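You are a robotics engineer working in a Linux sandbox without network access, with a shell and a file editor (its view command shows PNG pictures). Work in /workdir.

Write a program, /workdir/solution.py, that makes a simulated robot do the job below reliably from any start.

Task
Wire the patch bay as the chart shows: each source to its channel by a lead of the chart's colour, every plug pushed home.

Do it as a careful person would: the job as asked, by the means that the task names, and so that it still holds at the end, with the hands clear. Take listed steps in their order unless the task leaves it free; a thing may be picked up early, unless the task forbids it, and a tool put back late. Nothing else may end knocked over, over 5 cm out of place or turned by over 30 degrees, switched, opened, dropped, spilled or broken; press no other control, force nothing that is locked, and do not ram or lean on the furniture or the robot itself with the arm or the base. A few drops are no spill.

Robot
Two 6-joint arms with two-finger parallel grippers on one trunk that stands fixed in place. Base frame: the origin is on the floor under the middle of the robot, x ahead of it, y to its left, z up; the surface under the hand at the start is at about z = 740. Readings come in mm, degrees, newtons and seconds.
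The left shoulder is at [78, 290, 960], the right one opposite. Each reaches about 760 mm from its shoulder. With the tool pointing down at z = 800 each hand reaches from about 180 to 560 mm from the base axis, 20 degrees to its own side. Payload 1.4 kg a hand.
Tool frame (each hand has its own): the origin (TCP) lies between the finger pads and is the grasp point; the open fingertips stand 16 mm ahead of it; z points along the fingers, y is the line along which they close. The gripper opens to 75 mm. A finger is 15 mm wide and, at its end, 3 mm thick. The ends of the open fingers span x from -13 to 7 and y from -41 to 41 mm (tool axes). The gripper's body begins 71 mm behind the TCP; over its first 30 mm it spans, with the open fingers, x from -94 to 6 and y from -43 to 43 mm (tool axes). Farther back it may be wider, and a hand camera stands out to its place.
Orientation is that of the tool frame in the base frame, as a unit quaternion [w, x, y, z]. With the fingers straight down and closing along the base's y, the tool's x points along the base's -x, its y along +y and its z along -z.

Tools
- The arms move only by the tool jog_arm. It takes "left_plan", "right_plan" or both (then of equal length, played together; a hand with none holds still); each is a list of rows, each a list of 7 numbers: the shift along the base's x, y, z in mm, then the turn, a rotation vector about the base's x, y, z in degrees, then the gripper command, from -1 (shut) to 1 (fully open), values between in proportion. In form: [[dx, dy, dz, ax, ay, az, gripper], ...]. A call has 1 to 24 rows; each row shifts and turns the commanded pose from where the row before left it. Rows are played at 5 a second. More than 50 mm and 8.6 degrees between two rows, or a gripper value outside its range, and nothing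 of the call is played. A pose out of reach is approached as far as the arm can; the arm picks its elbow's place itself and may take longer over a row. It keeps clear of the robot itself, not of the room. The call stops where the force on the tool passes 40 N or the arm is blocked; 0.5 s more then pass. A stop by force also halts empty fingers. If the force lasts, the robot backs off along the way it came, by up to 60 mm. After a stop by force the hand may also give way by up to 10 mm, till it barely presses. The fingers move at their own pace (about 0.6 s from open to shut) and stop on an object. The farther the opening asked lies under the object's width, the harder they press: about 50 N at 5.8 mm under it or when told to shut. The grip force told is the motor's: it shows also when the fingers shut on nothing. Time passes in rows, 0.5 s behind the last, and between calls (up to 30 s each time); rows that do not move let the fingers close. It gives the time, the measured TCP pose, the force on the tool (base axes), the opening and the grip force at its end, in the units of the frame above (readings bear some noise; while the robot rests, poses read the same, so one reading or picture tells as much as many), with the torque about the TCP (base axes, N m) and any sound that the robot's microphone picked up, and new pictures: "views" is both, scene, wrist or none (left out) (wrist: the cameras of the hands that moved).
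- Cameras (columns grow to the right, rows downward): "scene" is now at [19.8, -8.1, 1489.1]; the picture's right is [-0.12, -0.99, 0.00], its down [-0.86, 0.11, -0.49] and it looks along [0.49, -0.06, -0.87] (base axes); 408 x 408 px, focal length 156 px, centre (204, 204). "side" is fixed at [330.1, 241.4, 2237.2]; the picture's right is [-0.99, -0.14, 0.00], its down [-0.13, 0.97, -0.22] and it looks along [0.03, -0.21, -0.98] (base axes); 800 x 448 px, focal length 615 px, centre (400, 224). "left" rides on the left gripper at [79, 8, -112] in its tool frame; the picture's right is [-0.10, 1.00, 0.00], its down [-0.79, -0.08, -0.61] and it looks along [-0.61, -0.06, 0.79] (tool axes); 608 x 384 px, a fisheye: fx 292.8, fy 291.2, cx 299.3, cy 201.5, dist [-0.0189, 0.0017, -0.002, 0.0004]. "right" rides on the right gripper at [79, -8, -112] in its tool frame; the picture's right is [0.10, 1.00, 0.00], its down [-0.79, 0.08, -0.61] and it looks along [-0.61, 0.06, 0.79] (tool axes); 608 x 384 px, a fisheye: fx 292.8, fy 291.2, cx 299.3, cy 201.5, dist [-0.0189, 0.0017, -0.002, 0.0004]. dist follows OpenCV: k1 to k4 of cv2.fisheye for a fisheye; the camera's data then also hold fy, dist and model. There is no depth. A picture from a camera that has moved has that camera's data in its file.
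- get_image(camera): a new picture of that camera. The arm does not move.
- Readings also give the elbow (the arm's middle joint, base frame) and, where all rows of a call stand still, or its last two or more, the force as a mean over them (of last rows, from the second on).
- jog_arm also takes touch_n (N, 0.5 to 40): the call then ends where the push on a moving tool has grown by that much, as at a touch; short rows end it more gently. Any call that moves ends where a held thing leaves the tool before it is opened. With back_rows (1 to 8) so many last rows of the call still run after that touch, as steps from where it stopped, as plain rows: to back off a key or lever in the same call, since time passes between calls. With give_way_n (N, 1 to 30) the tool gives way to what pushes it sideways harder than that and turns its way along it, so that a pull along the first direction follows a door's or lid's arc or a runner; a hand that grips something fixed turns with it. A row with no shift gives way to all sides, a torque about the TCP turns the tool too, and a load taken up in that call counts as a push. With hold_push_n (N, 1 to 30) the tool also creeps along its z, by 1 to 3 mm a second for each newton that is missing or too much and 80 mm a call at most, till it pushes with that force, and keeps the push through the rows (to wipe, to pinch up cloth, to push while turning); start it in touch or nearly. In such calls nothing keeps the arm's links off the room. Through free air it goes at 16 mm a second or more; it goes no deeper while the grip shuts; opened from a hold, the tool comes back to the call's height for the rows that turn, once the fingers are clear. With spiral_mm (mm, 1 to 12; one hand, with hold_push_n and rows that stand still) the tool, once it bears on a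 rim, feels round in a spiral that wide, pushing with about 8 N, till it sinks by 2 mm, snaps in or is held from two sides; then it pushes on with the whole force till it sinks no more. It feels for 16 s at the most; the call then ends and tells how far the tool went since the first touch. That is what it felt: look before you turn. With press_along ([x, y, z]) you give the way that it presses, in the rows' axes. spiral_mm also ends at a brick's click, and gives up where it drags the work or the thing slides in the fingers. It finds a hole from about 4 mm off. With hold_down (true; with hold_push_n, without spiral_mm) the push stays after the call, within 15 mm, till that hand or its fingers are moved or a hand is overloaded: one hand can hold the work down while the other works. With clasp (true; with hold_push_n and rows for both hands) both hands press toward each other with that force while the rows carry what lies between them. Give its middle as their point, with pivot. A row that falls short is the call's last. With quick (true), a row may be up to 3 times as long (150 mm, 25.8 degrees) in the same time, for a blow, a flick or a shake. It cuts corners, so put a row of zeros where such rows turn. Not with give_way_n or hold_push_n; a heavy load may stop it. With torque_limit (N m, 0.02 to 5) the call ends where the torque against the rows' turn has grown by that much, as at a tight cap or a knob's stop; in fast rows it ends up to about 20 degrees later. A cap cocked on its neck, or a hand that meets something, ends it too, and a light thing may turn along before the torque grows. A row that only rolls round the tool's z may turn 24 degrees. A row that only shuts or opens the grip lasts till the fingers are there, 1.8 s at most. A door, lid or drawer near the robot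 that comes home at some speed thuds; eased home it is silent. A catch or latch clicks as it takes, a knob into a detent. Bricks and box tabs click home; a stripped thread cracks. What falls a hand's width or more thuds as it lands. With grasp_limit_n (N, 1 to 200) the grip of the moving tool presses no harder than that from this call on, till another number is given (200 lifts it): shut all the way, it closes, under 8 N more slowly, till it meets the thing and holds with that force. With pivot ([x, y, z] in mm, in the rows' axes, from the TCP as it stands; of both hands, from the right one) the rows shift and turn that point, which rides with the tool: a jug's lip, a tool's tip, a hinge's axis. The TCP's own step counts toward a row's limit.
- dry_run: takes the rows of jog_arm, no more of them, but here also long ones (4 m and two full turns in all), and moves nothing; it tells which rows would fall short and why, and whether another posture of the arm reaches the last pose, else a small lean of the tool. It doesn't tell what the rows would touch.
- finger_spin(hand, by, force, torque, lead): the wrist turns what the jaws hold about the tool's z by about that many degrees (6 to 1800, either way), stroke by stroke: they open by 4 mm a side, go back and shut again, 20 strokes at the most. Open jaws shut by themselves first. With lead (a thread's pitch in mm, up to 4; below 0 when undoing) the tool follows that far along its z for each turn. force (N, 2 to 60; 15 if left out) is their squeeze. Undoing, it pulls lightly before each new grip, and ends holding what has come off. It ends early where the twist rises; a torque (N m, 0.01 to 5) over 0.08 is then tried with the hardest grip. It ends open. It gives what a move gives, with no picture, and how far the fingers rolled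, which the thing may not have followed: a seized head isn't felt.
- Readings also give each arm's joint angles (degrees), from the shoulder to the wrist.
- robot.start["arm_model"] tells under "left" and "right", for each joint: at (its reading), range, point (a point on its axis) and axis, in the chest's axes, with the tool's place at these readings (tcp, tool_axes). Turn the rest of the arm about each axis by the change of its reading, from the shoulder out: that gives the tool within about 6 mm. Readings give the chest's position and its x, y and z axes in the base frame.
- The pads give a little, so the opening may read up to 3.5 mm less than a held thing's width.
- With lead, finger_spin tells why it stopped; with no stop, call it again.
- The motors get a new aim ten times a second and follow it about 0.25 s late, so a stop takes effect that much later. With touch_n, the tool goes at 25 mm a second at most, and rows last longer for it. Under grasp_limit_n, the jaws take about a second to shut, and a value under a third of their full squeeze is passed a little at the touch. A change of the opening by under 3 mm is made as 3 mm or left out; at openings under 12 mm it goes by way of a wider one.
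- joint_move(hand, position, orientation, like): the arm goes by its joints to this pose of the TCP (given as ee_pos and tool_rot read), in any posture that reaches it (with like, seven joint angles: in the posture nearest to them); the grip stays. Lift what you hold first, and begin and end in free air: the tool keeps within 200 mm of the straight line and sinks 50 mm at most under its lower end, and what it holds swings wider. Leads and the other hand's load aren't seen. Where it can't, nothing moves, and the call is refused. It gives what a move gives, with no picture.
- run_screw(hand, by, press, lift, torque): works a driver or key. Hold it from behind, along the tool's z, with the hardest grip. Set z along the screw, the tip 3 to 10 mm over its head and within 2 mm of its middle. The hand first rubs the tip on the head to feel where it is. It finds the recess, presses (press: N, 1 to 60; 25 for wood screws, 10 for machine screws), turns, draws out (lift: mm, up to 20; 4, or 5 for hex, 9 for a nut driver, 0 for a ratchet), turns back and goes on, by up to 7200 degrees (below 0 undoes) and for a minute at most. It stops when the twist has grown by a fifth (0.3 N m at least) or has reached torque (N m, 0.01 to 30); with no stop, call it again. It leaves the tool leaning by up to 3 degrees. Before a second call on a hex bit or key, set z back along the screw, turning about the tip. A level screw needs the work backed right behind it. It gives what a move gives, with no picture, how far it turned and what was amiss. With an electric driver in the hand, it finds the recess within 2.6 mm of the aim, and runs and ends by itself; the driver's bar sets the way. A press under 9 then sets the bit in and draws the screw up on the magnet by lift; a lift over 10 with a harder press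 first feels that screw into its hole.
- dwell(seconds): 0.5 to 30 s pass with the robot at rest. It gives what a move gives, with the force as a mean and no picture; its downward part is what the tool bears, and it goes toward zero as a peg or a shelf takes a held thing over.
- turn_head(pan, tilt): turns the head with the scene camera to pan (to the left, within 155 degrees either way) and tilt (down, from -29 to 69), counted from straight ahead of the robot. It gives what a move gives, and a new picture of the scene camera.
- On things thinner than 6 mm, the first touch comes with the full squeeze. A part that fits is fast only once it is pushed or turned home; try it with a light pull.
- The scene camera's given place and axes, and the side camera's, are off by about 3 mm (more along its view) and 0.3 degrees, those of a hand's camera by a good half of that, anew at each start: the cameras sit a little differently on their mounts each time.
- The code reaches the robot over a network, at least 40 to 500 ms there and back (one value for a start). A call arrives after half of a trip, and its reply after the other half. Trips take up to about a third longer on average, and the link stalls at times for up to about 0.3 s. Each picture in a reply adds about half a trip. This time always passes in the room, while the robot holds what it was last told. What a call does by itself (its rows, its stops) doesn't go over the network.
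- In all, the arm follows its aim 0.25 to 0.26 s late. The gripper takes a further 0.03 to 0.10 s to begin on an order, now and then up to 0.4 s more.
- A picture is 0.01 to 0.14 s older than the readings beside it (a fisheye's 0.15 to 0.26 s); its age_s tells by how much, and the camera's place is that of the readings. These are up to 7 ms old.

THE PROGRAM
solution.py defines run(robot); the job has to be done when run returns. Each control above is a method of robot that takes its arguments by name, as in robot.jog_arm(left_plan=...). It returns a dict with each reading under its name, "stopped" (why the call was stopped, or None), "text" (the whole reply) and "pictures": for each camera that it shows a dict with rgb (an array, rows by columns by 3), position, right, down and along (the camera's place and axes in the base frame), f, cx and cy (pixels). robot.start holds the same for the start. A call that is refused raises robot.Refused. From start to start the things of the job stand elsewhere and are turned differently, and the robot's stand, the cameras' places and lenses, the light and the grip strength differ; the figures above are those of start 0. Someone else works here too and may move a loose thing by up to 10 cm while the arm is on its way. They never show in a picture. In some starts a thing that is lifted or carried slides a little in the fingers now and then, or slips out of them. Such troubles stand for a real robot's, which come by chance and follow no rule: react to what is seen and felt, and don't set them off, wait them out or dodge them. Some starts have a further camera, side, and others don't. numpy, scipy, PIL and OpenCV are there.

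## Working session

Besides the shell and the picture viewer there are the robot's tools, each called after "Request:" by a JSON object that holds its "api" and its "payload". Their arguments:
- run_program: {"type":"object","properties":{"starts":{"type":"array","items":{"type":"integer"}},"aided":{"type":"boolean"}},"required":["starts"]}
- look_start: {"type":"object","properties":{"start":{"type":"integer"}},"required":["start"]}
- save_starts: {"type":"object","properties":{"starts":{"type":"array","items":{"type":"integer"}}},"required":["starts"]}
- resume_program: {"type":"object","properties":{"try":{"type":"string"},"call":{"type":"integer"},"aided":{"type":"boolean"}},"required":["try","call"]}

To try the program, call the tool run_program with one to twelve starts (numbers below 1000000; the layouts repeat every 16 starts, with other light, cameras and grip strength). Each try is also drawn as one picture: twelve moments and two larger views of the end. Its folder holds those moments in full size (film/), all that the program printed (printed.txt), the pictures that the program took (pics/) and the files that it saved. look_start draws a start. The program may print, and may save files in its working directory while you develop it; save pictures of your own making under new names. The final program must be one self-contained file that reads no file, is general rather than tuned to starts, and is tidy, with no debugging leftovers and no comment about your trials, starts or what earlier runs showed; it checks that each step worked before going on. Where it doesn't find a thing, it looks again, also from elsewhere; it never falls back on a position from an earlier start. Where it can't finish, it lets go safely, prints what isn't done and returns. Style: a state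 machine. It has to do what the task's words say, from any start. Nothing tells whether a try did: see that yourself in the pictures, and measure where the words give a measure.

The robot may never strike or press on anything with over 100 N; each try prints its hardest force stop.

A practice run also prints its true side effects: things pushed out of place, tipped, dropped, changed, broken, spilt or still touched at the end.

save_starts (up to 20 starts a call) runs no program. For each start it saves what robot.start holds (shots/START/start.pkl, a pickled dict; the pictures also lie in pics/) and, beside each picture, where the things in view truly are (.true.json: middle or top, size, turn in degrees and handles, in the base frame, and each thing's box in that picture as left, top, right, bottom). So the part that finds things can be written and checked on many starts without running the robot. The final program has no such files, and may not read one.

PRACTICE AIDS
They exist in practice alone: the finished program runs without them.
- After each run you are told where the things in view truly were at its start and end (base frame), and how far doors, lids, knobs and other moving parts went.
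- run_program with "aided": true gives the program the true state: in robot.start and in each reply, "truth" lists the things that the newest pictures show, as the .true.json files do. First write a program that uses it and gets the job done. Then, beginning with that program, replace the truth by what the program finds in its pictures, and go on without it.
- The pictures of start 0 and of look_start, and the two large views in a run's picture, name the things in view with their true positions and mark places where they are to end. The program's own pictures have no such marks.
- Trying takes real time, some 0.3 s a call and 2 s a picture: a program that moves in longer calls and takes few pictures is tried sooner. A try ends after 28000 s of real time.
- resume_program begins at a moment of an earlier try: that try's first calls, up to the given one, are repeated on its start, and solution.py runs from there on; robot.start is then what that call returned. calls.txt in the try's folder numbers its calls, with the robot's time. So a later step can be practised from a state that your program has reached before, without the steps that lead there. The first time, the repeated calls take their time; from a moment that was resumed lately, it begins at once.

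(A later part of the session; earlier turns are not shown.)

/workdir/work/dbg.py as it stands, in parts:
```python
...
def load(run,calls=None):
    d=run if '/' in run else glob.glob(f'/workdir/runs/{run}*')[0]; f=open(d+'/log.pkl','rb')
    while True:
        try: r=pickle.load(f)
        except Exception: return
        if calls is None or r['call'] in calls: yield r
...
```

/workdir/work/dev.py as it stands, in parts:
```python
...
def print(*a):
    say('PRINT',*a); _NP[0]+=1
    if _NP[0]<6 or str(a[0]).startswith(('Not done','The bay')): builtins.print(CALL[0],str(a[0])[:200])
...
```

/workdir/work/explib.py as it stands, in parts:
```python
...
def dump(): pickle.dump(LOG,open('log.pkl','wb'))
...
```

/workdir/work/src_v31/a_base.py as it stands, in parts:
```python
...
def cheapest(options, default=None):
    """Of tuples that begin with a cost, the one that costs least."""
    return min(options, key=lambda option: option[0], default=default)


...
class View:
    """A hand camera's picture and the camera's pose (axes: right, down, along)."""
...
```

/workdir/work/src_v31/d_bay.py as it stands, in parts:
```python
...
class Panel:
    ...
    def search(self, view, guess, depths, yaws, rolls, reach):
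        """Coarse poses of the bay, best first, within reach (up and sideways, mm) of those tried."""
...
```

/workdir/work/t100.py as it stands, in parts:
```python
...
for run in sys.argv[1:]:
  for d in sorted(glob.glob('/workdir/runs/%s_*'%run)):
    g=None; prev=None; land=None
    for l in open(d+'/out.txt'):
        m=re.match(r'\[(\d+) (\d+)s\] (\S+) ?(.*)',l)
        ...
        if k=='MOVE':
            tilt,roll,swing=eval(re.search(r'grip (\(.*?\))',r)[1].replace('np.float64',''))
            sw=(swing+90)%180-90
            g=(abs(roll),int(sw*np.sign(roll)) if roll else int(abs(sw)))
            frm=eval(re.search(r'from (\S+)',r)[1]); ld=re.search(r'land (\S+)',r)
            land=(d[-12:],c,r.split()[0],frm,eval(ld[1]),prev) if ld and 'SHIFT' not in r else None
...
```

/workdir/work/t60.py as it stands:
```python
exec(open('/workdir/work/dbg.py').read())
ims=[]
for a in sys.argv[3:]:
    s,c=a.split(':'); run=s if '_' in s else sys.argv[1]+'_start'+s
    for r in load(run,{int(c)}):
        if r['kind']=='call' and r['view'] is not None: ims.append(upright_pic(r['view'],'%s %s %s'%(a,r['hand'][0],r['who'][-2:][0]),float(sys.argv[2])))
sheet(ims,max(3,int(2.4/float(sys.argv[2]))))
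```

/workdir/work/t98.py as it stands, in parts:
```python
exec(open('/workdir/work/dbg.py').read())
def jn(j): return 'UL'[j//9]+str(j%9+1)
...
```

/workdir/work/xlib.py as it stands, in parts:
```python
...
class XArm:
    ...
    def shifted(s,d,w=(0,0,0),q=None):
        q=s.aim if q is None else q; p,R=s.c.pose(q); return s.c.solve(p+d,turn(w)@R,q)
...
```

```bash
cd /workdir && cat > work/t101.py <<'E'
exec(open('/workdir/work/dbg.py').read())
import re
rows=[]
for run in sys.argv[2:]:
  for d in sorted(glob.glob('/workdir/runs/%s_*'%run)):
    ev=[]
    for l in open(d+'/out.txt'):
        m=re.match(r'\[(\d+) (\d+)s\] (MOVE|MATE|LAID|PRINT) ?(.*)',l)
        if m: ev.append((int(m[1]),m[3],m[4]))
    want={c for c,k,r in ev if k=='MOVE' and 'land' in r}; snaps={}
    f=open(d+'/log.pkl','rb'); View.__setstate__=lambda s,d:None
    for r in load(d,want):
        if r['kind']=='state':
            job=pickle.loads(zlib.decompress(r['blob'])); snaps[r['call']]=(job.bay,job.leads)
    orig=None; cur=None; shifted=None
    for c,k,r in ev:
        if k=='MOVE' and 'land' in r:
            bay,leads=snaps[c]; frm=eval(re.search(r'from (\S+)',r)[1]); land=eval(re.search(r'land (\S+)',r)[1]); P=bay([frm[0],frm[1],7])
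            _,lead,plug=cheapest((np.linalg.norm(p.centre-P),l,p) for l in leads for p in l.plugs)
            o=[p for p in lead.plugs if p is not plug]; bend=np.cross(plug.axis,o[0].centre-plug.centre)[2] if o else 0
            g=eval(re.search(r'grip (\(.*?\))',r)[1].replace('np.float64',''))
            was=shifted if shifted and np.hypot(shifted[1][0]-frm[0],shifted[1][1]-frm[1])<40 else (('other',) if shifted else None)
            cur=dict(run=d[-12:],c=c,st=r.split()[0],frm=frm,land=land,bend=bend,g=g,was=was); shifted=None
        elif k=='MOVE': cur=None
        elif k=='LAID' and cur:
            w=re.search(r'bend (\S+) (\(.*?\))',r); shifted=(cur['bend'],eval(w[2]),int(w[1]),cur['g'])
        elif k=='MATE' and cur:
            mm=re.search(r'\(.*?\)',r)
            if mm: rows.append(dict(cur,mate=eval(mm[0])))
            cur=None
pickle.dump(rows,open('/workdir/work/rows%s.pkl'%sys.argv[1],'wb'))
E
(timeout 560 python3 work/t101.py 0 028 029 &) ; timeout 560 python3 work/t101.py 1 030 031; sleep 3; cat > work/t102.py <<'E'
import pickle,numpy as np
R=pickle.load(open('/workdir/work/rows0.pkl','rb'))+pickle.load(open('/workdir/work/rows1.pkl','rb'))
for r in R:
    q=r['land']; a=np.radians(q[2]); r['d']=(np.array(q[:2])-r['mate'][:2])@[np.cos(a),np.sin(a)]; r['side']=np.sign(q[2]); r['far']=abs(q[1]-(4-(int(r['st'][1])-1))*44)>150
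for far in (1,0):
  for s in (1,-1,0):
    for roll in ('+0','22','47'):
        v=[r['d'] for r in R if r['far']==far and not r['was'] and np.sign(r['bend']*r['side'])==s and r['st'].endswith(roll)]
        if v: print('far',far,'bend',s,roll,len(v),np.percentile(v,[0,10,50,90,100]).round())
for r in sorted(R,key=lambda r:r['d']):
    if r['was'] and r['far']: print('%4d'%r['d'],r['run'],r['c'],r['st'],'now %+d'%np.sign(r['bend']*r['side']),'other' if r['was'][0]=='other' else 'orig %+d laid %d g %s'%(np.sign(r['was'][0]*r['side']),r['was'][2]*r['side'],r['was'][3]),r['frm'],r['mate'])
E
python3 work/t102.py
```

```text
far 1 bend 1 +0 101 [10. 43. 59. 69. 98.]
far 1 bend 1 22 7 [38. 43. 47. 56. 61.]
far 1 bend 1 47 77 [-18.  31.  42.  54. 116.]
far 1 bend -1 +0 8 [ 78.  93. 104. 116. 124.]
far 1 bend -1 47 1 [112. 112. 112. 112. 112.]
far 1 bend 0 +0 4 [ 56.  59.  75. 106. 115.]
far 1 bend 0 47 3 [ 20.  36.  98. 108. 111.]
far 0 bend 1 +0 51 [-35. -25. -15.  -7.  -2.]
far 0 bend 1 47 11 [-42. -32. -20. -10.  34.]
far 0 bend -1 +0 5 [14. 14. 22. 25. 25.]
far 0 bend -1 47 2 [-52. -46. -22.   2.   8.]
far 0 bend 0 +0 1 [34. 34. 34. 34. 34.]
  16 028_start641 697 L2l-47 now +1 orig +1 laid -120 g (20, 0, -180.0) (-133, 260, -112) (-85, 311, 57)
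  17 031_start972 727 L1l-47 now -1 orig -1 laid -150 g (5, 0, 0.0) (-86, -266, -42) (-122, 373, 76)
  28 030_start804 534 L2l-47 now +0 orig +1 laid 180 g (35, 0, 0.0) (-142, 359, 28) (-94, 302, 55)
  30 028_start652 520 L4l-47 now +1 orig -1 laid -30 g (20, -7, -10.0) (-121, -248, -60) (-121, 226, 69)
  32 028_start650 781 L2l-47 now +1 orig -1 laid -60 g (20, -21, 0.0) (-122, -201, -67) (-112, 306, 58)
  34 031_start961 767 L2l-47 now +1 orig +1 laid -120 g (20, 0, -180.0) (-129, 235, -101) (-110, 304, 61)
  36 030_start811 350 L4l-47 now +1 other (-84, 213, -44) (-107, 212, 56)
  45 031_start967 500 L9r+47 now +1 other (-194, 278, 80) (-122, -341, -68)
  45 030_start803 498 L7r+47 now +1 orig -1 laid 180 g (20, 0, 0.0) (-144, 255, 54) (-120, -252, -66)
  50 031_start971 681 U3r+0 now +1 orig -1 laid -150 g (5, -28, 0.0) (-63, -398, -81) (-126, 251, 66)
  52 030_start806 685 U3r+0 now +1 orig +1 laid -180 g (42.0, -7, 0) (92, -330, -30) (-105, 236, 61)
  53 028_start647 414 L7r+47 now +1 other (5, -310, 97) (-112, -239, -66)
  54 028_start652 646 L1l+0 now +1 other (-127, -224, -56) (-115, 328, 60)
  54 028_start646 695 U8r+0 now +0 orig +1 laid 180 g (20, 0, 0.0) (54, 325, 26) (-118, -285, -66)
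  54 028_start649 348 U3r+0 now +1 orig -1 laid -60 g (20, -21, -10.0) (-101, -173, -48) (-126, 244, 69)
  58 028_start651 654 U3r+0 now +1 orig -1 laid -90 g (48.0, -7, -40.0) (108, -419, 19) (-128, 242, 67)
  61 028_start651 355 U5r+0 now +1 other (112, -290, 59) (-126, 141, 71)
  63 031_start964 527 L2l-47 now -1 other (-14, 294, -52) (-151, 293, 74)
  63 031_start961 213 L7r+22 now +1 orig +1 laid -60 g (42.0, 0, -40) (-115, -186, -55) (-131, 49, 65)
  81 028_start647 539 L9r+47 now +0 other (-144, 280, 82) (-113, -296, -77)
  88 028_start649 666 U8r+0 now +1 orig -1 laid -150 g (48.0, 7, 20.0) (-56, 383, 78) (-78, -225, -87)
  91 031_start975 678 U8r+0 now +1 orig -1 laid -150 g (20, 0, 0.0) (-120, 297, 74) (-90, -229, -91)
  93 031_start964 695 L8r+0 now +1 other (30, -348, -15) (-124, -244, -84)
  95 031_start966 656 L8r+0 now +1 other (-38, -383, -70) (-127, -244, -77)
  96 030_start811 655 U8r+0 now +0 orig -1 laid 180 g (35, 0, 0.0) (-27, 388, 44) (-78, -216, -88)
  97 028_start643 447 L7r+47 now +0 orig -1 laid 30 g (48.0, 7, 40.0) (-123, -245, -63) (-41, -152, -60)
  97 028_start653 835 U1l+0 now -1 orig -1 laid 60 g (48.0, -7, -40.0) (-104, 265, 60) (-89, 265, 81)
  98 030_start804 785 U8r+0 now +1 orig -1 laid -180 g (35, 7, 30.0) (-95, 363, 79) (-91, -221, -93)
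 100 031_start960 660 U8r+0 now +0 orig -1 laid -150 g (48.0, 0, 10.0) (-97, 301, 60) (-84, -214, -92)
 100 030_start806 483 L7r+47 now +1 orig -1 laid 180 g (48.0, 7, 30.0) (-95, 414, 80) (-55, -153, -74)
 102 030_start803 715 U8r+0 now +1 orig -1 laid -150 g (48.0, 14, 40.0) (-111, 293, 73) (-97, -220, -91)
 104 031_start964 831 U8r+0 now +1 orig -1 laid -150 g (48.0, 7, 20.0) (-107, 382, 87) (-73, -205, -88)
 105 030_start807 728 L2l-47 now +1 orig -1 laid 180 g (20, -14, -30.0) (-150, -239, -53) (-76, 205, 88)
 108 030_start814 538 U8r+0 now -1 orig -1 laid 180 g (20, 0, -180.0) (18, -357, 71) (-97, -212, -77)
 108 031_start966 751 U8r+0 now +1 orig -1 laid -150 g (48.0, 14, 20.0) (-63, 418, 64) (-60, -193, -75)
 109 031_start975 481 L7r+47 now +1 orig -1 laid -150 g (20, 0, 0.0) (-95, 298, 62) (-95, -167, -106)
 110 028_start647 753 L2l-47 now +0 orig +0 laid -150 g (5, 0, 0.0) (-138, 305, -75) (-31, 175, 45)
 112 028_start646 269 L7r+47 now +0 orig -1 laid 179 g (48.0, 7, 30.0) (-126, 419, 80) (-63, -147, -95)
 112 031_start965 630 L9r+47 now +1 orig -1 laid -150 g (48.0, 7, 30.0) (-136, 287, 69) (-69, -238, -92)
 112 031_start972 472 L4l-47 now +1 orig -1 laid -150 g (20, -7, -10.0) (-152, -272, -79) (-54, 98, 65)
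 113 028_start654 536 U8r+0 now +1 orig -1 laid 180 g (20, 0, -180.0) (-55, -416, -121) (-92, -205, -73)
 114 031_start969 652 U8r+0 now +0 orig -1 laid -150 g (35, 7, 30.0) (-110, 389, 86) (-87, -200, -83)
 115 031_start962 630 U8r+0 now +1 orig -1 laid -150 g (35, 0, 0.0) (-139, 382, 83) (-78, -192, -84)
 120 030_start807 560 L9r+47 now -1 orig -1 laid 180 g (48.0, 7, 30.0) (-95, 216, 11) (-86, -237, -98)
 120 031_start967 662 L1l-47 now +1 orig -1 laid -150 g (20, -14, -20.0) (-145, -264, -79) (-88, 238, 96)
 123 030_start810 505 L2l-47 now +1 orig -1 laid -180 g (5, -14, 0.0) (-149, -249, -80) (-88, 191, 95)
```

```bash
cd /workdir && sed -n '1,60p' src/e_table.py | sed -n '6,60p'; echo ...; sed -n '/^def find_leads/,$p' src/e_table.py
```

```text
def in_bay(bay, point):
    x, y, _ = bay.inverse(point)
    return x > 0 and abs(y) < BAY_LENGTH / 2


def bay_hides(bay, eye, points):
    """Which points lie in, or from the eye behind, the bay and the plugs that stand out of it."""
    eye, points = bay.inverse(eye), bay.inverse(points)
    hidden = np.zeros(points.shape[:-1], bool)
    for low, high in (((0, -BAY_LENGTH / 2, -10), (400, BAY_LENGTH / 2, BAY_HEIGHT)),
                      ((-2 * PLUG_HALF, JACKS[-1, 1], ROW_HEIGHTS[1]), (0, JACKS[0, 1], ROW_HEIGHTS[0]))):
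        ends = (np.array([low, high]) - eye) / (points - eye + 1e-6)[..., None, :]
        hidden |= ends.min(-2).max(-1) < np.minimum(ends.max(-2).min(-1), 1)
    return hidden


def table_shows(view, bay, points, slant=60.0):
    """Which points of the table the picture shows, and steeply enough."""
    steep = unit(view.camera.origin - points)[..., 2] > np.cos(np.radians(slant))
    return steep & view.clear(view.project(points)) & ~bay_hides(bay, view.camera.origin, points)


def tint(view, colour):
    """How clearly each pixel has a lead's colour rather than the table's, from 0 to 1."""
    if "tint " + colour not in view.layers:
        layer = view.layer(colour)
        small = np.clip(cv2.resize(layer, None, fx=0.25, fy=0.25, interpolation=cv2.INTER_AREA) * 255, 12, 255)
        table = cv2.resize(cv2.medianBlur(small.astype(np.uint8), 21), layer.shape[::-1]) / np.float32(255)
        view.layers["tint " + colour] = np.clip((layer - table - 0.03) / 0.25, 0, 1)
    return view.layers["tint " + colour]


def strands(view, colour):
    """How clearly each pixel belongs to something narrow of a lead's colour, from 0 to 1."""
    if "strands " + colour not in view.layers:
        layer = view.layer(colour)
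        around = cv2.medianBlur(np.clip(layer * 160 + 100, 0, 255).astype(np.uint8), 19) / np.float32(160) - 100 / 160
        contrast = np.minimum(layer - around - 0.02, 2 * layer + 0.25 * (colour == "blue"))
        view.layers["strands " + colour] = np.clip(contrast / 0.22, 0, 1) * view.layers["clear"]
    return view.layers["strands " + colour]


def lying_plug(view, guess, search=None):
    """Fit a plug that lies on the table."""
    return fit_plug(view, guess, np.cross(UP, guess.axis), (8, 8, 0.3, 15, 3), search)


def boot_evidence(view, plug):
    """Above zero if the black boot and the cord show behind the plug rather than before it."""
    def darkest(sense):
        points = plug.centre + sense * np.outer([20.5, 23, 25.5], plug.axis)
        return np.log(sample(view.layer("grey"), view.project(points)).mean() + 10)

    def cord(sense):
...
def find_leads(view, bay):
    """The leads in a picture; a plug whose cord doesn't lead to another makes a lead by itself."""
    plugs = find_plugs(view, bay)
    traces = [trace_cord(view, plug) for plug in plugs]

    def miss(a, b):
        path, strength = traces[a]
        return np.linalg.norm(path[-3:] - plugs[b].boot, axis=1).min() + 60 * max(0.6 - strength.mean(), 0)

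    def slant(members):
        return max(np.degrees(np.arccos(unit(view.camera.origin - plug.centre)[2])) for plug in members)

    pairs = sorted((min(miss(a, b), miss(b, a)), a, b) for a, b in itertools.combinations(range(len(plugs)), 2)
                   if plugs[a].colour == plugs[b].colour)
    leads, free = [], set(range(len(plugs)))
    for distance, a, b in pairs:
        if distance < 32 and {a, b} <= free:
            free -= {a, b}
            members = [plugs[a], plugs[b]]
            leads.append(Lead(plugs[a].colour, members, traces[a if miss(a, b) < miss(b, a) else b][0], slant=slant(members)))
    for a in free:
        path, strength = traces[a]
        seen = np.argmax(np.cumsum(strength - 0.5)) + 1
        if seen >= 3:
            leads.append(Lead(plugs[a].colour, [plugs[a]], path[:seen], slant=slant([plugs[a]])))
    return leads
```

```bash
cd /workdir && awk -F'[[ ]' '$2>=116 && $2<=176' runs/031_start964/out.txt | grep -v "STATE\|hold_bay\|let_go_bay\|travel\|SYNC\|recover" | cut -c1-175 | sed 's/_state//; s/  */ /g'; python3 work/t60.py 031 0.62 964:123 964:127 964:134 964:135 964:138 964:158 964:160 964:186
```

```text
[116 335s] l enter/enter [ 432.9 -133.4 789.1] [ 0.4 41.1 -46.8] lag [-0.4 1.1 -1.5 0.6 -0.1 -0.3] F [-4.8, 4.3, 2.6] w 12.5 
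[117 337s] l enter/enter/press [ 440.2 -130.7 785.7] [ 1.5 39.6 -45.9] lag [-2. 0.3 -1.8 -3.3 4.1 -0.3] F [-8.04, 2.23, 0.49] w 12.5 PIC 
[117 337s] TIP 13 [12.8 0.3 0.3] held [ 1.4 -0.9 -0.5] pitch 1.5 yaw -0.1 q 0.71 dir [-0.5 -0. ] bay [ 490.9 -138.1 794.2] 1.1
[121 350s] l seat/seat/press [ 456. -126.1 783.6] [ -0.5 42. -44.1] lag [-4.6 -1. -2.5 -9.3 12.6 0.3] F [-15.96, -0.24, 1.07] w 12.5 PIC 
[121 350s] TIP 13 [23.4 0.5 0.2] held [ 0.4 -0.7 -0.3] pitch 1.1 yaw 0.1 q 0.71 dir [-0.4 -0.1] bay [ 495.1 -134.2 793.1] 0.6
[122 354s] l seat/seat/press [ 462.8 -125.3 785.5] [ 3.5 40.4 -45. ] lag [ -7.1 -0.9 -4.8 -13.4 14.8 -0.7] F [-29.77, 5.32, 3.22] w 12.5 PIC 
[122 354s] TIP 13 [25.6 0.8 0.3] held [ 0.2 -0.8 -0.2] pitch 1.0 yaw -0.1 q 0.68 dir [ 2.2 -0.3] bay [ 499.9 -130.9 794.3] 1.8
[123 358s] l seat/seat/press [ 467.1 -122. 783.8] [ 0.7 42.8 -42. ] lag [ -7.7 -0.9 -4.9 -14. 16.9 0.4] F [-32.87, 7.56, 4.87] w 12.6 PIC 
[123 358s] TIP 13 [27.4 0.8 0.3] held [ 0.5 -0.8 -0.4] pitch 0.4 yaw -0.4 q 0.66 dir [2.2 0. ] bay [ 502.4 -128.9 793.3] -0.1
[124 363s] l seat/seat/press [ 467.2 -123.6 785.5] [ 3. 41.3 -43.4] lag [ -7.4 -1.1 -5.9 -13.9 16.2 -0.3] F [-34.0, 7.92, 3.63] w 12.6 PIC 
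[124 363s] TIP 13 [28.1 0.8 0.2] held [ 1.2 -0.9 -0.6] pitch 0.7 yaw -0.4 q 0.69 dir [2.6 0.2] bay [ 502.7 -129.4 794.5] 1.3
[125 367s] l seat/seat/press [ 467.3 -123.3 785.2] [ 3. 41.3 -43.4] lag [ -7.6 -1. -5.7 -13. 17.1 -0.3] F [-33.52, 7.15, 4.67] w 12.6 PIC 
[125 367s] TIP 13 [30. 0.5 0.1] held [ 3. -1. -1.] pitch 0.8 yaw -0.4 q 0.70 dir [2.9 0.5] bay [ 502.7 -129.1 794.2] 1.2
[131 380s] l check/release/grip [ 458.3 -128.8 782.3] [ 0.1 42. -42.6] lag [ 0. 0. -0.5 -0. 0.3 0.1] F [-0.79, 0.74, 0.78] w 20.4 
[132 382s] l check/release/follow [433.7 -91.8 837. ] [ 0.1 42. -42. ] lag [ 0.5 -1.6 0.6 1. 0.7 -0.3] F [3.44, -2.95, -2.95] w 20.4 PIC 
[132 382s] DEPTH 13 29.405513761533996
[133 387s] DEPTH 13 28.36239453278216
[135 394s] l shove/reach_for/move/follow [441.6 -96.8 816.7] [ -1.3 43. -46.9] lag [-0.6 1.3 -1.1 -1.1 -0.8 -0.5] F [-4.4, 2.1, 2.6] w 17.5 
[136 397s] l shove/shove/reach_for/settle [ 443.5 -118.5 799.1] [ -1.2 43.3 -47.1] lag [ 0.5 1.5 -1. -1.1 0.6 0.4] F [-2.95, 3.59, 3.04] w 17.5 PIC 
[137 400s] l shove/shove/reach_for/settle [ 436.3 -137.5 777. ] [ -2. 43.4 -47.3] lag [ 0.6 1.6 -1.5 1.8 0.3 0.5] F [-1.8, 4.5, 3.0] w 17.5 
[138 401s] l shove/shove/grip [ 436.6 -141. 779.2] [ -0.8 42.7 -48.3] lag [ 0.3 1.5 -1. 1.7 0.2 0.1] F [-2.51, 4.24, 3.34] w 9.0 
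[142 412s] l shove/shove/press [ 440.5 -137.9 776.4] [ 1.9 40.9 -47.9] lag [-1.8 1.4 -2.5 -1.7 2.9 -0.2] F [-10.5, 5.8, 4.6] w 9.0 
[143 416s] l shove/shove/press [ 444.8 -134. 775.8] [ -0.6 42.6 -45.9] lag [-4.5 0.9 -4.4 -6.9 10.5 0.4] F [-24.4, 10.3, 10.0] w 9.1 
[144 419s] l shove/shove/press [ 447. -132.7 777.3] [ 1.4 41. -47. ] lag [-6.1 0.5 -5.8 -9.4 14. -0.1] F [-31.5, 14.5, 10.5] w 9.1 
[145 421s] l shove/shove/press [ 443.9 -137.1 778.3] [ 0.3 41.4 -46.9] lag [ -8.6 0. -6.5 -12.5 17.9 -0.6] F [-0.5, -1.9, -0.8] w 9.1 stopped in row 7 (left 
[145 421s] PRINT SHOVE: the left arm: stopped in row 7 (left hand): the force on the tool passed its limit at 40 N (the readings are from after the stop); the commanded pose i
[155 441s] DEPTH 13 28.532069039906048
[157 449s] l regrip/reach_for/move/follow [465.8 -88.9 821.8] [ -1.5 43.4 -47.3] lag [-0.3 1. -0.8 -1. -0.5 -0.5] F [-4.1, 2.1, 2.6] w 18.1 
[158 452s] l regrip/regrip/reach_for/settle [ 462.6 -112.9 802.8] [ -2.1 43.8 -47. ] lag [ 0.3 1.4 -0.9 -1.2 0.3 0.7] F [-3.01, 3.8, 2.89] w 18.1 PIC 
[159 455s] l regrip/regrip/reach_for/settle [ 467. -124.4 796.6] [ -1.7 47.3 -45.6] lag [ 0.2 3.4 -1.7 1.8 -3.3 1.5] F [-12.6, 10.1, 11.0] w 17.8 
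[160 456s] l regrip/regrip/grip [ 471.6 -123.3 795.7] [ -0.9 46.7 -46.1] lag [ 0.7 2.9 -0.9 1.5 -2.8 1. ] F [-9.22, 9.66, 8.91] w 0.0 PIC 
[160 456s] PRINT REGRIP: the yellow plug doesn't show between the fingers
[165 467s] DEPTH 13 27.982440391378134
[167 475s] l shove/reach_for/move/follow [442.3 -97.8 805. ] [ -0.6 42.3 -46.5] lag [-0.5 1.1 -0.5 -1.6 -0.8 -0.7] F [-4.2, 3.1, 3.3] w 18.1 
[168 478s] l shove/shove/reach_for/settle [ 441. -119.6 786.1] [ -0.5 41.7 -47.3] lag [ 0.3 1.4 -0.8 -1.3 0.6 0.6] F [-2.59, 3.43, 3.14] w 18.1 PIC 
[169 480s] l shove/shove/reach_for/settle [ 437.2 -137.7 775.6] [ -1.2 42.3 -46.8] lag [ 0.6 1.5 -0.3 0.7 0.4 0.4] F [-3.6, 5.1, 4.1] w 18.1 
[170 482s] l shove/shove/grip [ 437. -141.4 778.7] [ -1.7 42.9 -47.4] lag [ 0.4 1.4 -0.1 1.2 0.3 0.3] F [-2.39, 3.95, 3.51] w 8.3 
[175 493s] l shove/shove/press [ 440.8 -139.3 775. ] [ 2. 40.5 -47.9] lag [-1.8 0.8 -1.5 -2. 3.2 -0.3] F [-10.4, 4.9, 4.8] w 8.7 
[176 494s] l shove/shove/press [ 442.6 -139.5 776. ] [ 0.4 42. -47.6] lag [-5.2 0.6 -3.7 -7.2 10.6 -0.3] F [-2.4, 1.7, 2.5] w 8.7 stopped in row 2 (left hand): t
[176 494s] PRINT SHOVE: the left arm: stopped in row 2 (left hand): the held thing left the tool; the commanded pose is now the measured one
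```

View /workdir/work/m.png

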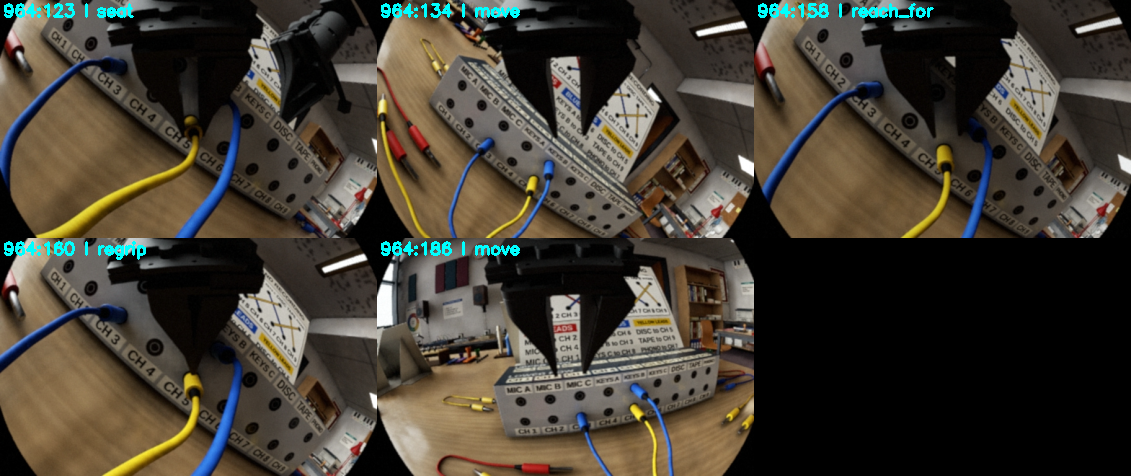

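```bash
cd /workdir && cat > work/t103.py <<'E'
import sys,re,glob,collections,numpy as np
np.set_printoptions(precision=1,suppress=True,linewidth=200)
S=collections.defaultdict(list); H=[]
for run in sys.argv[1:]:
  for d in sorted(glob.glob('/workdir/runs/%s_*'%run)):
    st=None; last=None; F=None; k_=0; sh=None; D=None
    for l in open(d+'/out.txt'):
        m=re.match(r'\[(\d+) (\d+)s\] +(\S+) ?(.*)',l)
        if not m: continue
        c,t,k,r=m.groups()
        if k=='MOVE': st=r.split()[0]; roll=int(st[3:])
        elif k=='STATE':
            k_=0
            if r=='shove_state': sh=[d[-8:],c,st,D,[]]; H.append(sh)
            elif r in('plan_state','regrip_state'): sh=None
        elif k in 'lr' and ('seat/press' in r or 'shove/press' in r) and 'stopped' not in r:
            f=-np.array(eval(re.search(r'F (\[.*?\])',r)[1])); ang=[float(x) for x in re.findall(r'\[(.*?)\]',r)[1].split()]
            a=np.radians(ang[0]); f=np.array([f[0]*np.cos(a)+f[1]*np.sin(a),-f[0]*np.sin(a)+f[1]*np.cos(a),f[2]]); a=np.radians(roll)
            F=np.array([f[0],f[1]*np.cos(a)+f[2]*np.sin(a),-f[1]*np.sin(a)+f[2]*np.cos(a)]); k_+=1
            if 'shove' in r: sh[4].append(F); F=None
        elif k=='TIP':
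            dep=float(r.split('[')[1].split()[0])
            if F is not None: S[st[2:] if roll in(0,47,-47) else 'x',min(k_,3),'moved' if dep-last>4 else 'stall' if dep<29 else 'home'].append(F)
            last=dep; F=None
        elif k=='DEPTH' and 'None' not in r:
            D=float(r.split()[1])
            if sh: sh[5:]=[D]
for key in sorted(S):
    if key[0]!='x' and len(S[key])>2: print(key,len(S[key]),np.mean(S[key],0),np.std(S[key],0))
for s in sorted(H,key=lambda s:s[-1]):
    if len(s[4])>1 and s[-1]<30.1: print(*s[:3],'%.1f>%.1f'%(s[3],s[5]),*np.round(s[4][1:]).astype(int))
E
python3 work/t103.py 028 030 031
```

```text
('l+0', 1, 'moved') 159 [11.6  0.3  1.9] [1.5 2.1 1.8]
('l+0', 2, 'home') 31 [20.4  0.2 -1.7] [2.1 3.3 1.3]
('l+0', 2, 'moved') 127 [18.3 -0.2  0.7] [1.9 2.4 1.8]
('l+0', 3, 'home') 82 [22.   0.2 -1.4] [2.5 3.1 1.7]
('l+0', 3, 'moved') 14 [18.5  0.3  1.3] [3.1 1.9 2.1]
('l+0', 3, 'stall') 3 [18.9 -1.   2.7] [2.8 0.5 0.8]
('l-47', 1, 'moved') 58 [13.5 -0.2  0.6] [2.2 0.7 1.5]
('l-47', 2, 'moved') 43 [21.3  0.3  0.1] [3.7 1.  2.1]
('l-47', 2, 'stall') 12 [24.3  0.8 -1.6] [3.2 1.4 2. ]
('l-47', 3, 'home') 48 [27.4  0.5 -3.9] [3.7 1.1 3.3]
('l-47', 3, 'moved') 12 [20.7  0.6  1.7] [3.9 0.8 2.3]
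('l-47', 3, 'stall') 7 [26.7 -0.4 -3.2] [5.8 2.  4.3]
('r+0', 1, 'moved') 319 [11.8 -2.2  1.3] [1.4 1.5 1.8]
('r+0', 1, 'stall') 6 [15.4 -0.6 -2.6] [1.4 1.  1.6]
('r+0', 2, 'home') 42 [20.3 -3.1 -2.1] [1.4 2.  1.9]
('r+0', 2, 'moved') 258 [17.2 -1.9  1.8] [1.5 1.5 1.9]
('r+0', 2, 'stall') 26 [19.1 -1.1  0.7] [1.5 0.9 1.2]
('r+0', 3, 'home') 287 [21.1 -1.7 -1. ] [2.2 1.7 1.4]
('r+0', 3, 'moved') 48 [16.5 -1.9  0.8] [2.5 1.6 2.4]
('r+0', 3, 'stall') 53 [18.9 -0.6  0.4] [3.4 1.2 2.1]
('r+47', 1, 'moved') 79 [13.7 -0.8  1.6] [2.  0.7 2.2]
('r+47', 2, 'home') 17 [22.9 -1.7 -1. ] [2.7 0.7 2.2]
('r+47', 2, 'moved') 49 [21.4 -0.7  0.8] [3.2 0.7 2. ]
('r+47', 2, 'stall') 9 [25.6 -1.8 -1. ] [4.  1.1 2.2]
('r+47', 3, 'home') 62 [25.5 -0.8 -2.2] [3.9 1.4 2.4]
('r+47', 3, 'moved') 4 [19.7  0.7  4.3] [2.7 1.5 2.3]
('r+47', 3, 'stall') 8 [30.3 -1.2 -4.5] [3.  0.9 1.3]
('r-47', 1, 'moved') 10 [12.9 -2.6 -2.7] [1.3 1.4 1.3]
('r-47', 2, 'moved') 3 [21.3 -0.8 -5. ] [3.2 1.7 1.1]
start966 90 L5r+0 21.0>20.1 [21 -1 -6] [24  0 -5] [27  0 -6]
start973 114 U9r+0 23.4>22.5 [20  0 -2] [26  2 -6] [31  0 -6]
start964 734 L8r+0 25.0>24.1 [21  1 -6] [24  0 -5] [25  1 -4]
start814 123 L7r+0 24.6>24.2 [19  1 -3] [26  0 -8] [27 -1 -5]
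start969 89 L6r+0 25.1>24.2 [20  1 -5] [24  1 -6] [26 -1 -5]
start964 236 U7r+0 26.3>27.2 [10  1 -2]
start804 193 L5l-47 28.0>27.5 [ 22   0 -14]
start804 258 L5l-47 27.8>27.6 [ 26   0 -15] [ 31  -1 -16]
start804 224 L5l-47 27.8>27.7 [ 25   0 -15]
start964 133 L5l-47 28.4>28.5 [ 25   0 -14] [ 31  -3 -18]
start806 316 L6r+0 23.7>28.7 [18  1 -3] [23  0 -3] [25  0 -1]
start971 478 U6r+0 23.4>29.2 [18  1 -3] [24  1 -6] [23  1  1]
start646 434 L6r+0 26.4>29.3 [19  1 -5] [25  0 -5] [24  1 -1]
start651 394 U5r+0 13.0>29.3 [14  2  0] [18  1  3] [26  0  1]
start804 671 U9r+0 24.4>29.7 [19  1 -3] [24  3 -5] [22  1  0]
start654 132 L7r+0 24.1>29.7 [19  0 -4] [21  1 -2] [23  0 -2]
start803 542 L7r+47 28.6>29.8 [19 -3 -6] [25 -3 -5] [31 -4 -6]
start808 539 L8r+0 25.4>29.8 [18  0 -4] [20  1 -1] [27  0 -2]
start649 262 L4r-47 17.7>29.8 [14  2 -1] [25  1 -4] [30  2 -4]
start962 744 L9r+47 27.1>29.9 [19 -2 -6] [24 -2 -6] [28 -1 -6]
start643 486 L7r+47 25.4>29.9 [19 -4 -4]
start646 773 L9r+47 28.7>29.9 [19 -2 -1] [25 -3 -1] [29 -3 -1]
start966 163 L6r+0 25.2>30.0 [19  0 -4] [21  0 -1] [24  0 -3]
start807 467 L7r+47 28.9>30.0 [20 -2 -8] [24 -4 -7] [30 -3 -6]
start803 345 L5r+47 25.9>30.0 [15 -3 -2] [25 -2 -5] [29 -2 -5]
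start962 546 L2l-47 26.5>30.0 [19  1 -6] [22  2 -3] [31  2 -6]
start641 136 L7r+0 28.4>30.0 [19  3 -6] [24  1 -7] [27  2 -5]
start651 772 L2l-47 26.4>30.0 [21  1 -8] [24  0 -6] [33  1 -9]
start975 520 L7r+47 26.7>30.1 [18 -1 -4] [22 -2 -3] [32 -3 -6]
start967 351 L7r+47 28.5>30.1 [18 -3 -3] [24 -4 -3] [29 -3 -3]
```

```bash
cd /workdir && grep -n "hand_clearance(\|obstacles(\|\.force\b" src/*.py | cut -c1-150; cat > work/t104.py <<'E'
import sys,re,glob,collections,numpy as np
G=collections.defaultdict(list)
for run in sys.argv[1:]:
  for d in sorted(glob.glob('/workdir/runs/%s_*'%run)):
    for l in open(d+'/out.txt'):
        if ' PICKED ' in l:
            m=re.search(r'(\(.*\)) w (\S+) \[(.*?)\] pitch (\S+).*q (\S+) bite (\S+)',l); g=eval(m[1].replace('np.float64',''))
            if g[0]==42: G[abs(g[1]),int(g[2]*np.sign(g[1]) if g[1] else abs(g[2]))].append((float(m[6]),float(m[4])))
for k in sorted(G):
    v=np.array(G[k])
    if len(v)>3: print(k,len(v),'bite',np.percentile(v[:,0],[0,10,50,90]).round(1),'pitch',np.percentile(v[:,1],[0,10,50,90,100]).round(1))
E
python3 work/t104.py 025 028 030 031
```

```text
src/b_arm.py:119:        self.force = 0.0
src/b_arm.py:170:        return self.force > 12.5 or self.force > 6 and abs(self.aim - self.reading)[4] > 5.5
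src/b_arm.py:207:        self.force = np.linalg.norm(reply[self.hand + "_wrist_force"])
src/h_cell.py:27:    def obstacles(self, jacks=()):
src/h_cell.py:33:    def hand_clearance(self, pose, jacks=()):
src/h_cell.py:35:        return box_clearance((self.bay.inverse @ pose)(HAND), self.obstacles(jacks)).min()
src/h_cell.py:129:                if self.hand_clearance(pose) > 30 and self.look_from(arm, pose) is not None:
src/i_fitter.py:144:            if arm.room(pose) > 0 and self.hand_clearance(pose) > 20:
src/j_plan.py:147:            if room < 2 or arm.room(self.hover(pose)) < 0 or self.hand_clearance(pose) < 6:
src/j_plan.py:247:            if room > 3 and self.hand_clearance(pose) > 12:
src/j_plan.py:268:            clear = [box_clearance(self.bay.inverse(points), self.obstacles()).min()
src/j_plan.py:280:            if min(arm.room(pose), arm.room(pose.nudged(45 * UP))) < 3 or self.hand_clearance(pose) < 12:
src/k_job.py:373:            if arm.room(pose) > 0 and self.hand_clearance(pose) > 6:
(0, 0) 567 bite [2.6 4.5 6.3 8.3] pitch [-12.2  -0.8   1.    2.4   6.8]
(0, 10) 110 bite [2.8 4.8 6.6 9. ] pitch [-6.1 -1.4  0.4  1.9  4.2]
(0, 20) 55 bite [2.6 5.  6.5 8.8] pitch [-15.9  -1.9  -0.2   1.3   6.2]
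(0, 30) 36 bite [3.9 4.8 7.  8.4] pitch [-2.7 -1.4  0.2  1.2  4.5]
(0, 40) 12 bite [2.7 2.8 6.2 8.4] pitch [-13.5  -8.5  -0.3   0.9   1.5]
(7, 0) 11 bite [3.  3.5 4.7 6.7] pitch [-0.2  0.5  1.7  2.8  3.7]
(7, 10) 25 bite [3.3 3.8 5.2 6.6] pitch [-4.2 -2.2  0.   1.3  2.4]
(7, 20) 17 bite [1.3 4.  5.5 7.3] pitch [-2.4 -1.8  0.2  1.1  4. ]
(7, 30) 20 bite [-0.7  0.7  5.4  6.8] pitch [-17.2  -4.5  -0.6   0.2   1.3]
(7, 40) 7 bite [1.4 1.8 3.7 4.5] pitch [-0.9 -0.5  0.1  1.8  3.5]
(14, 40) 6 bite [-2.5 -2.4  1.8  4.1] pitch [-16.5 -10.9   0.4   1.3   1.7]
```

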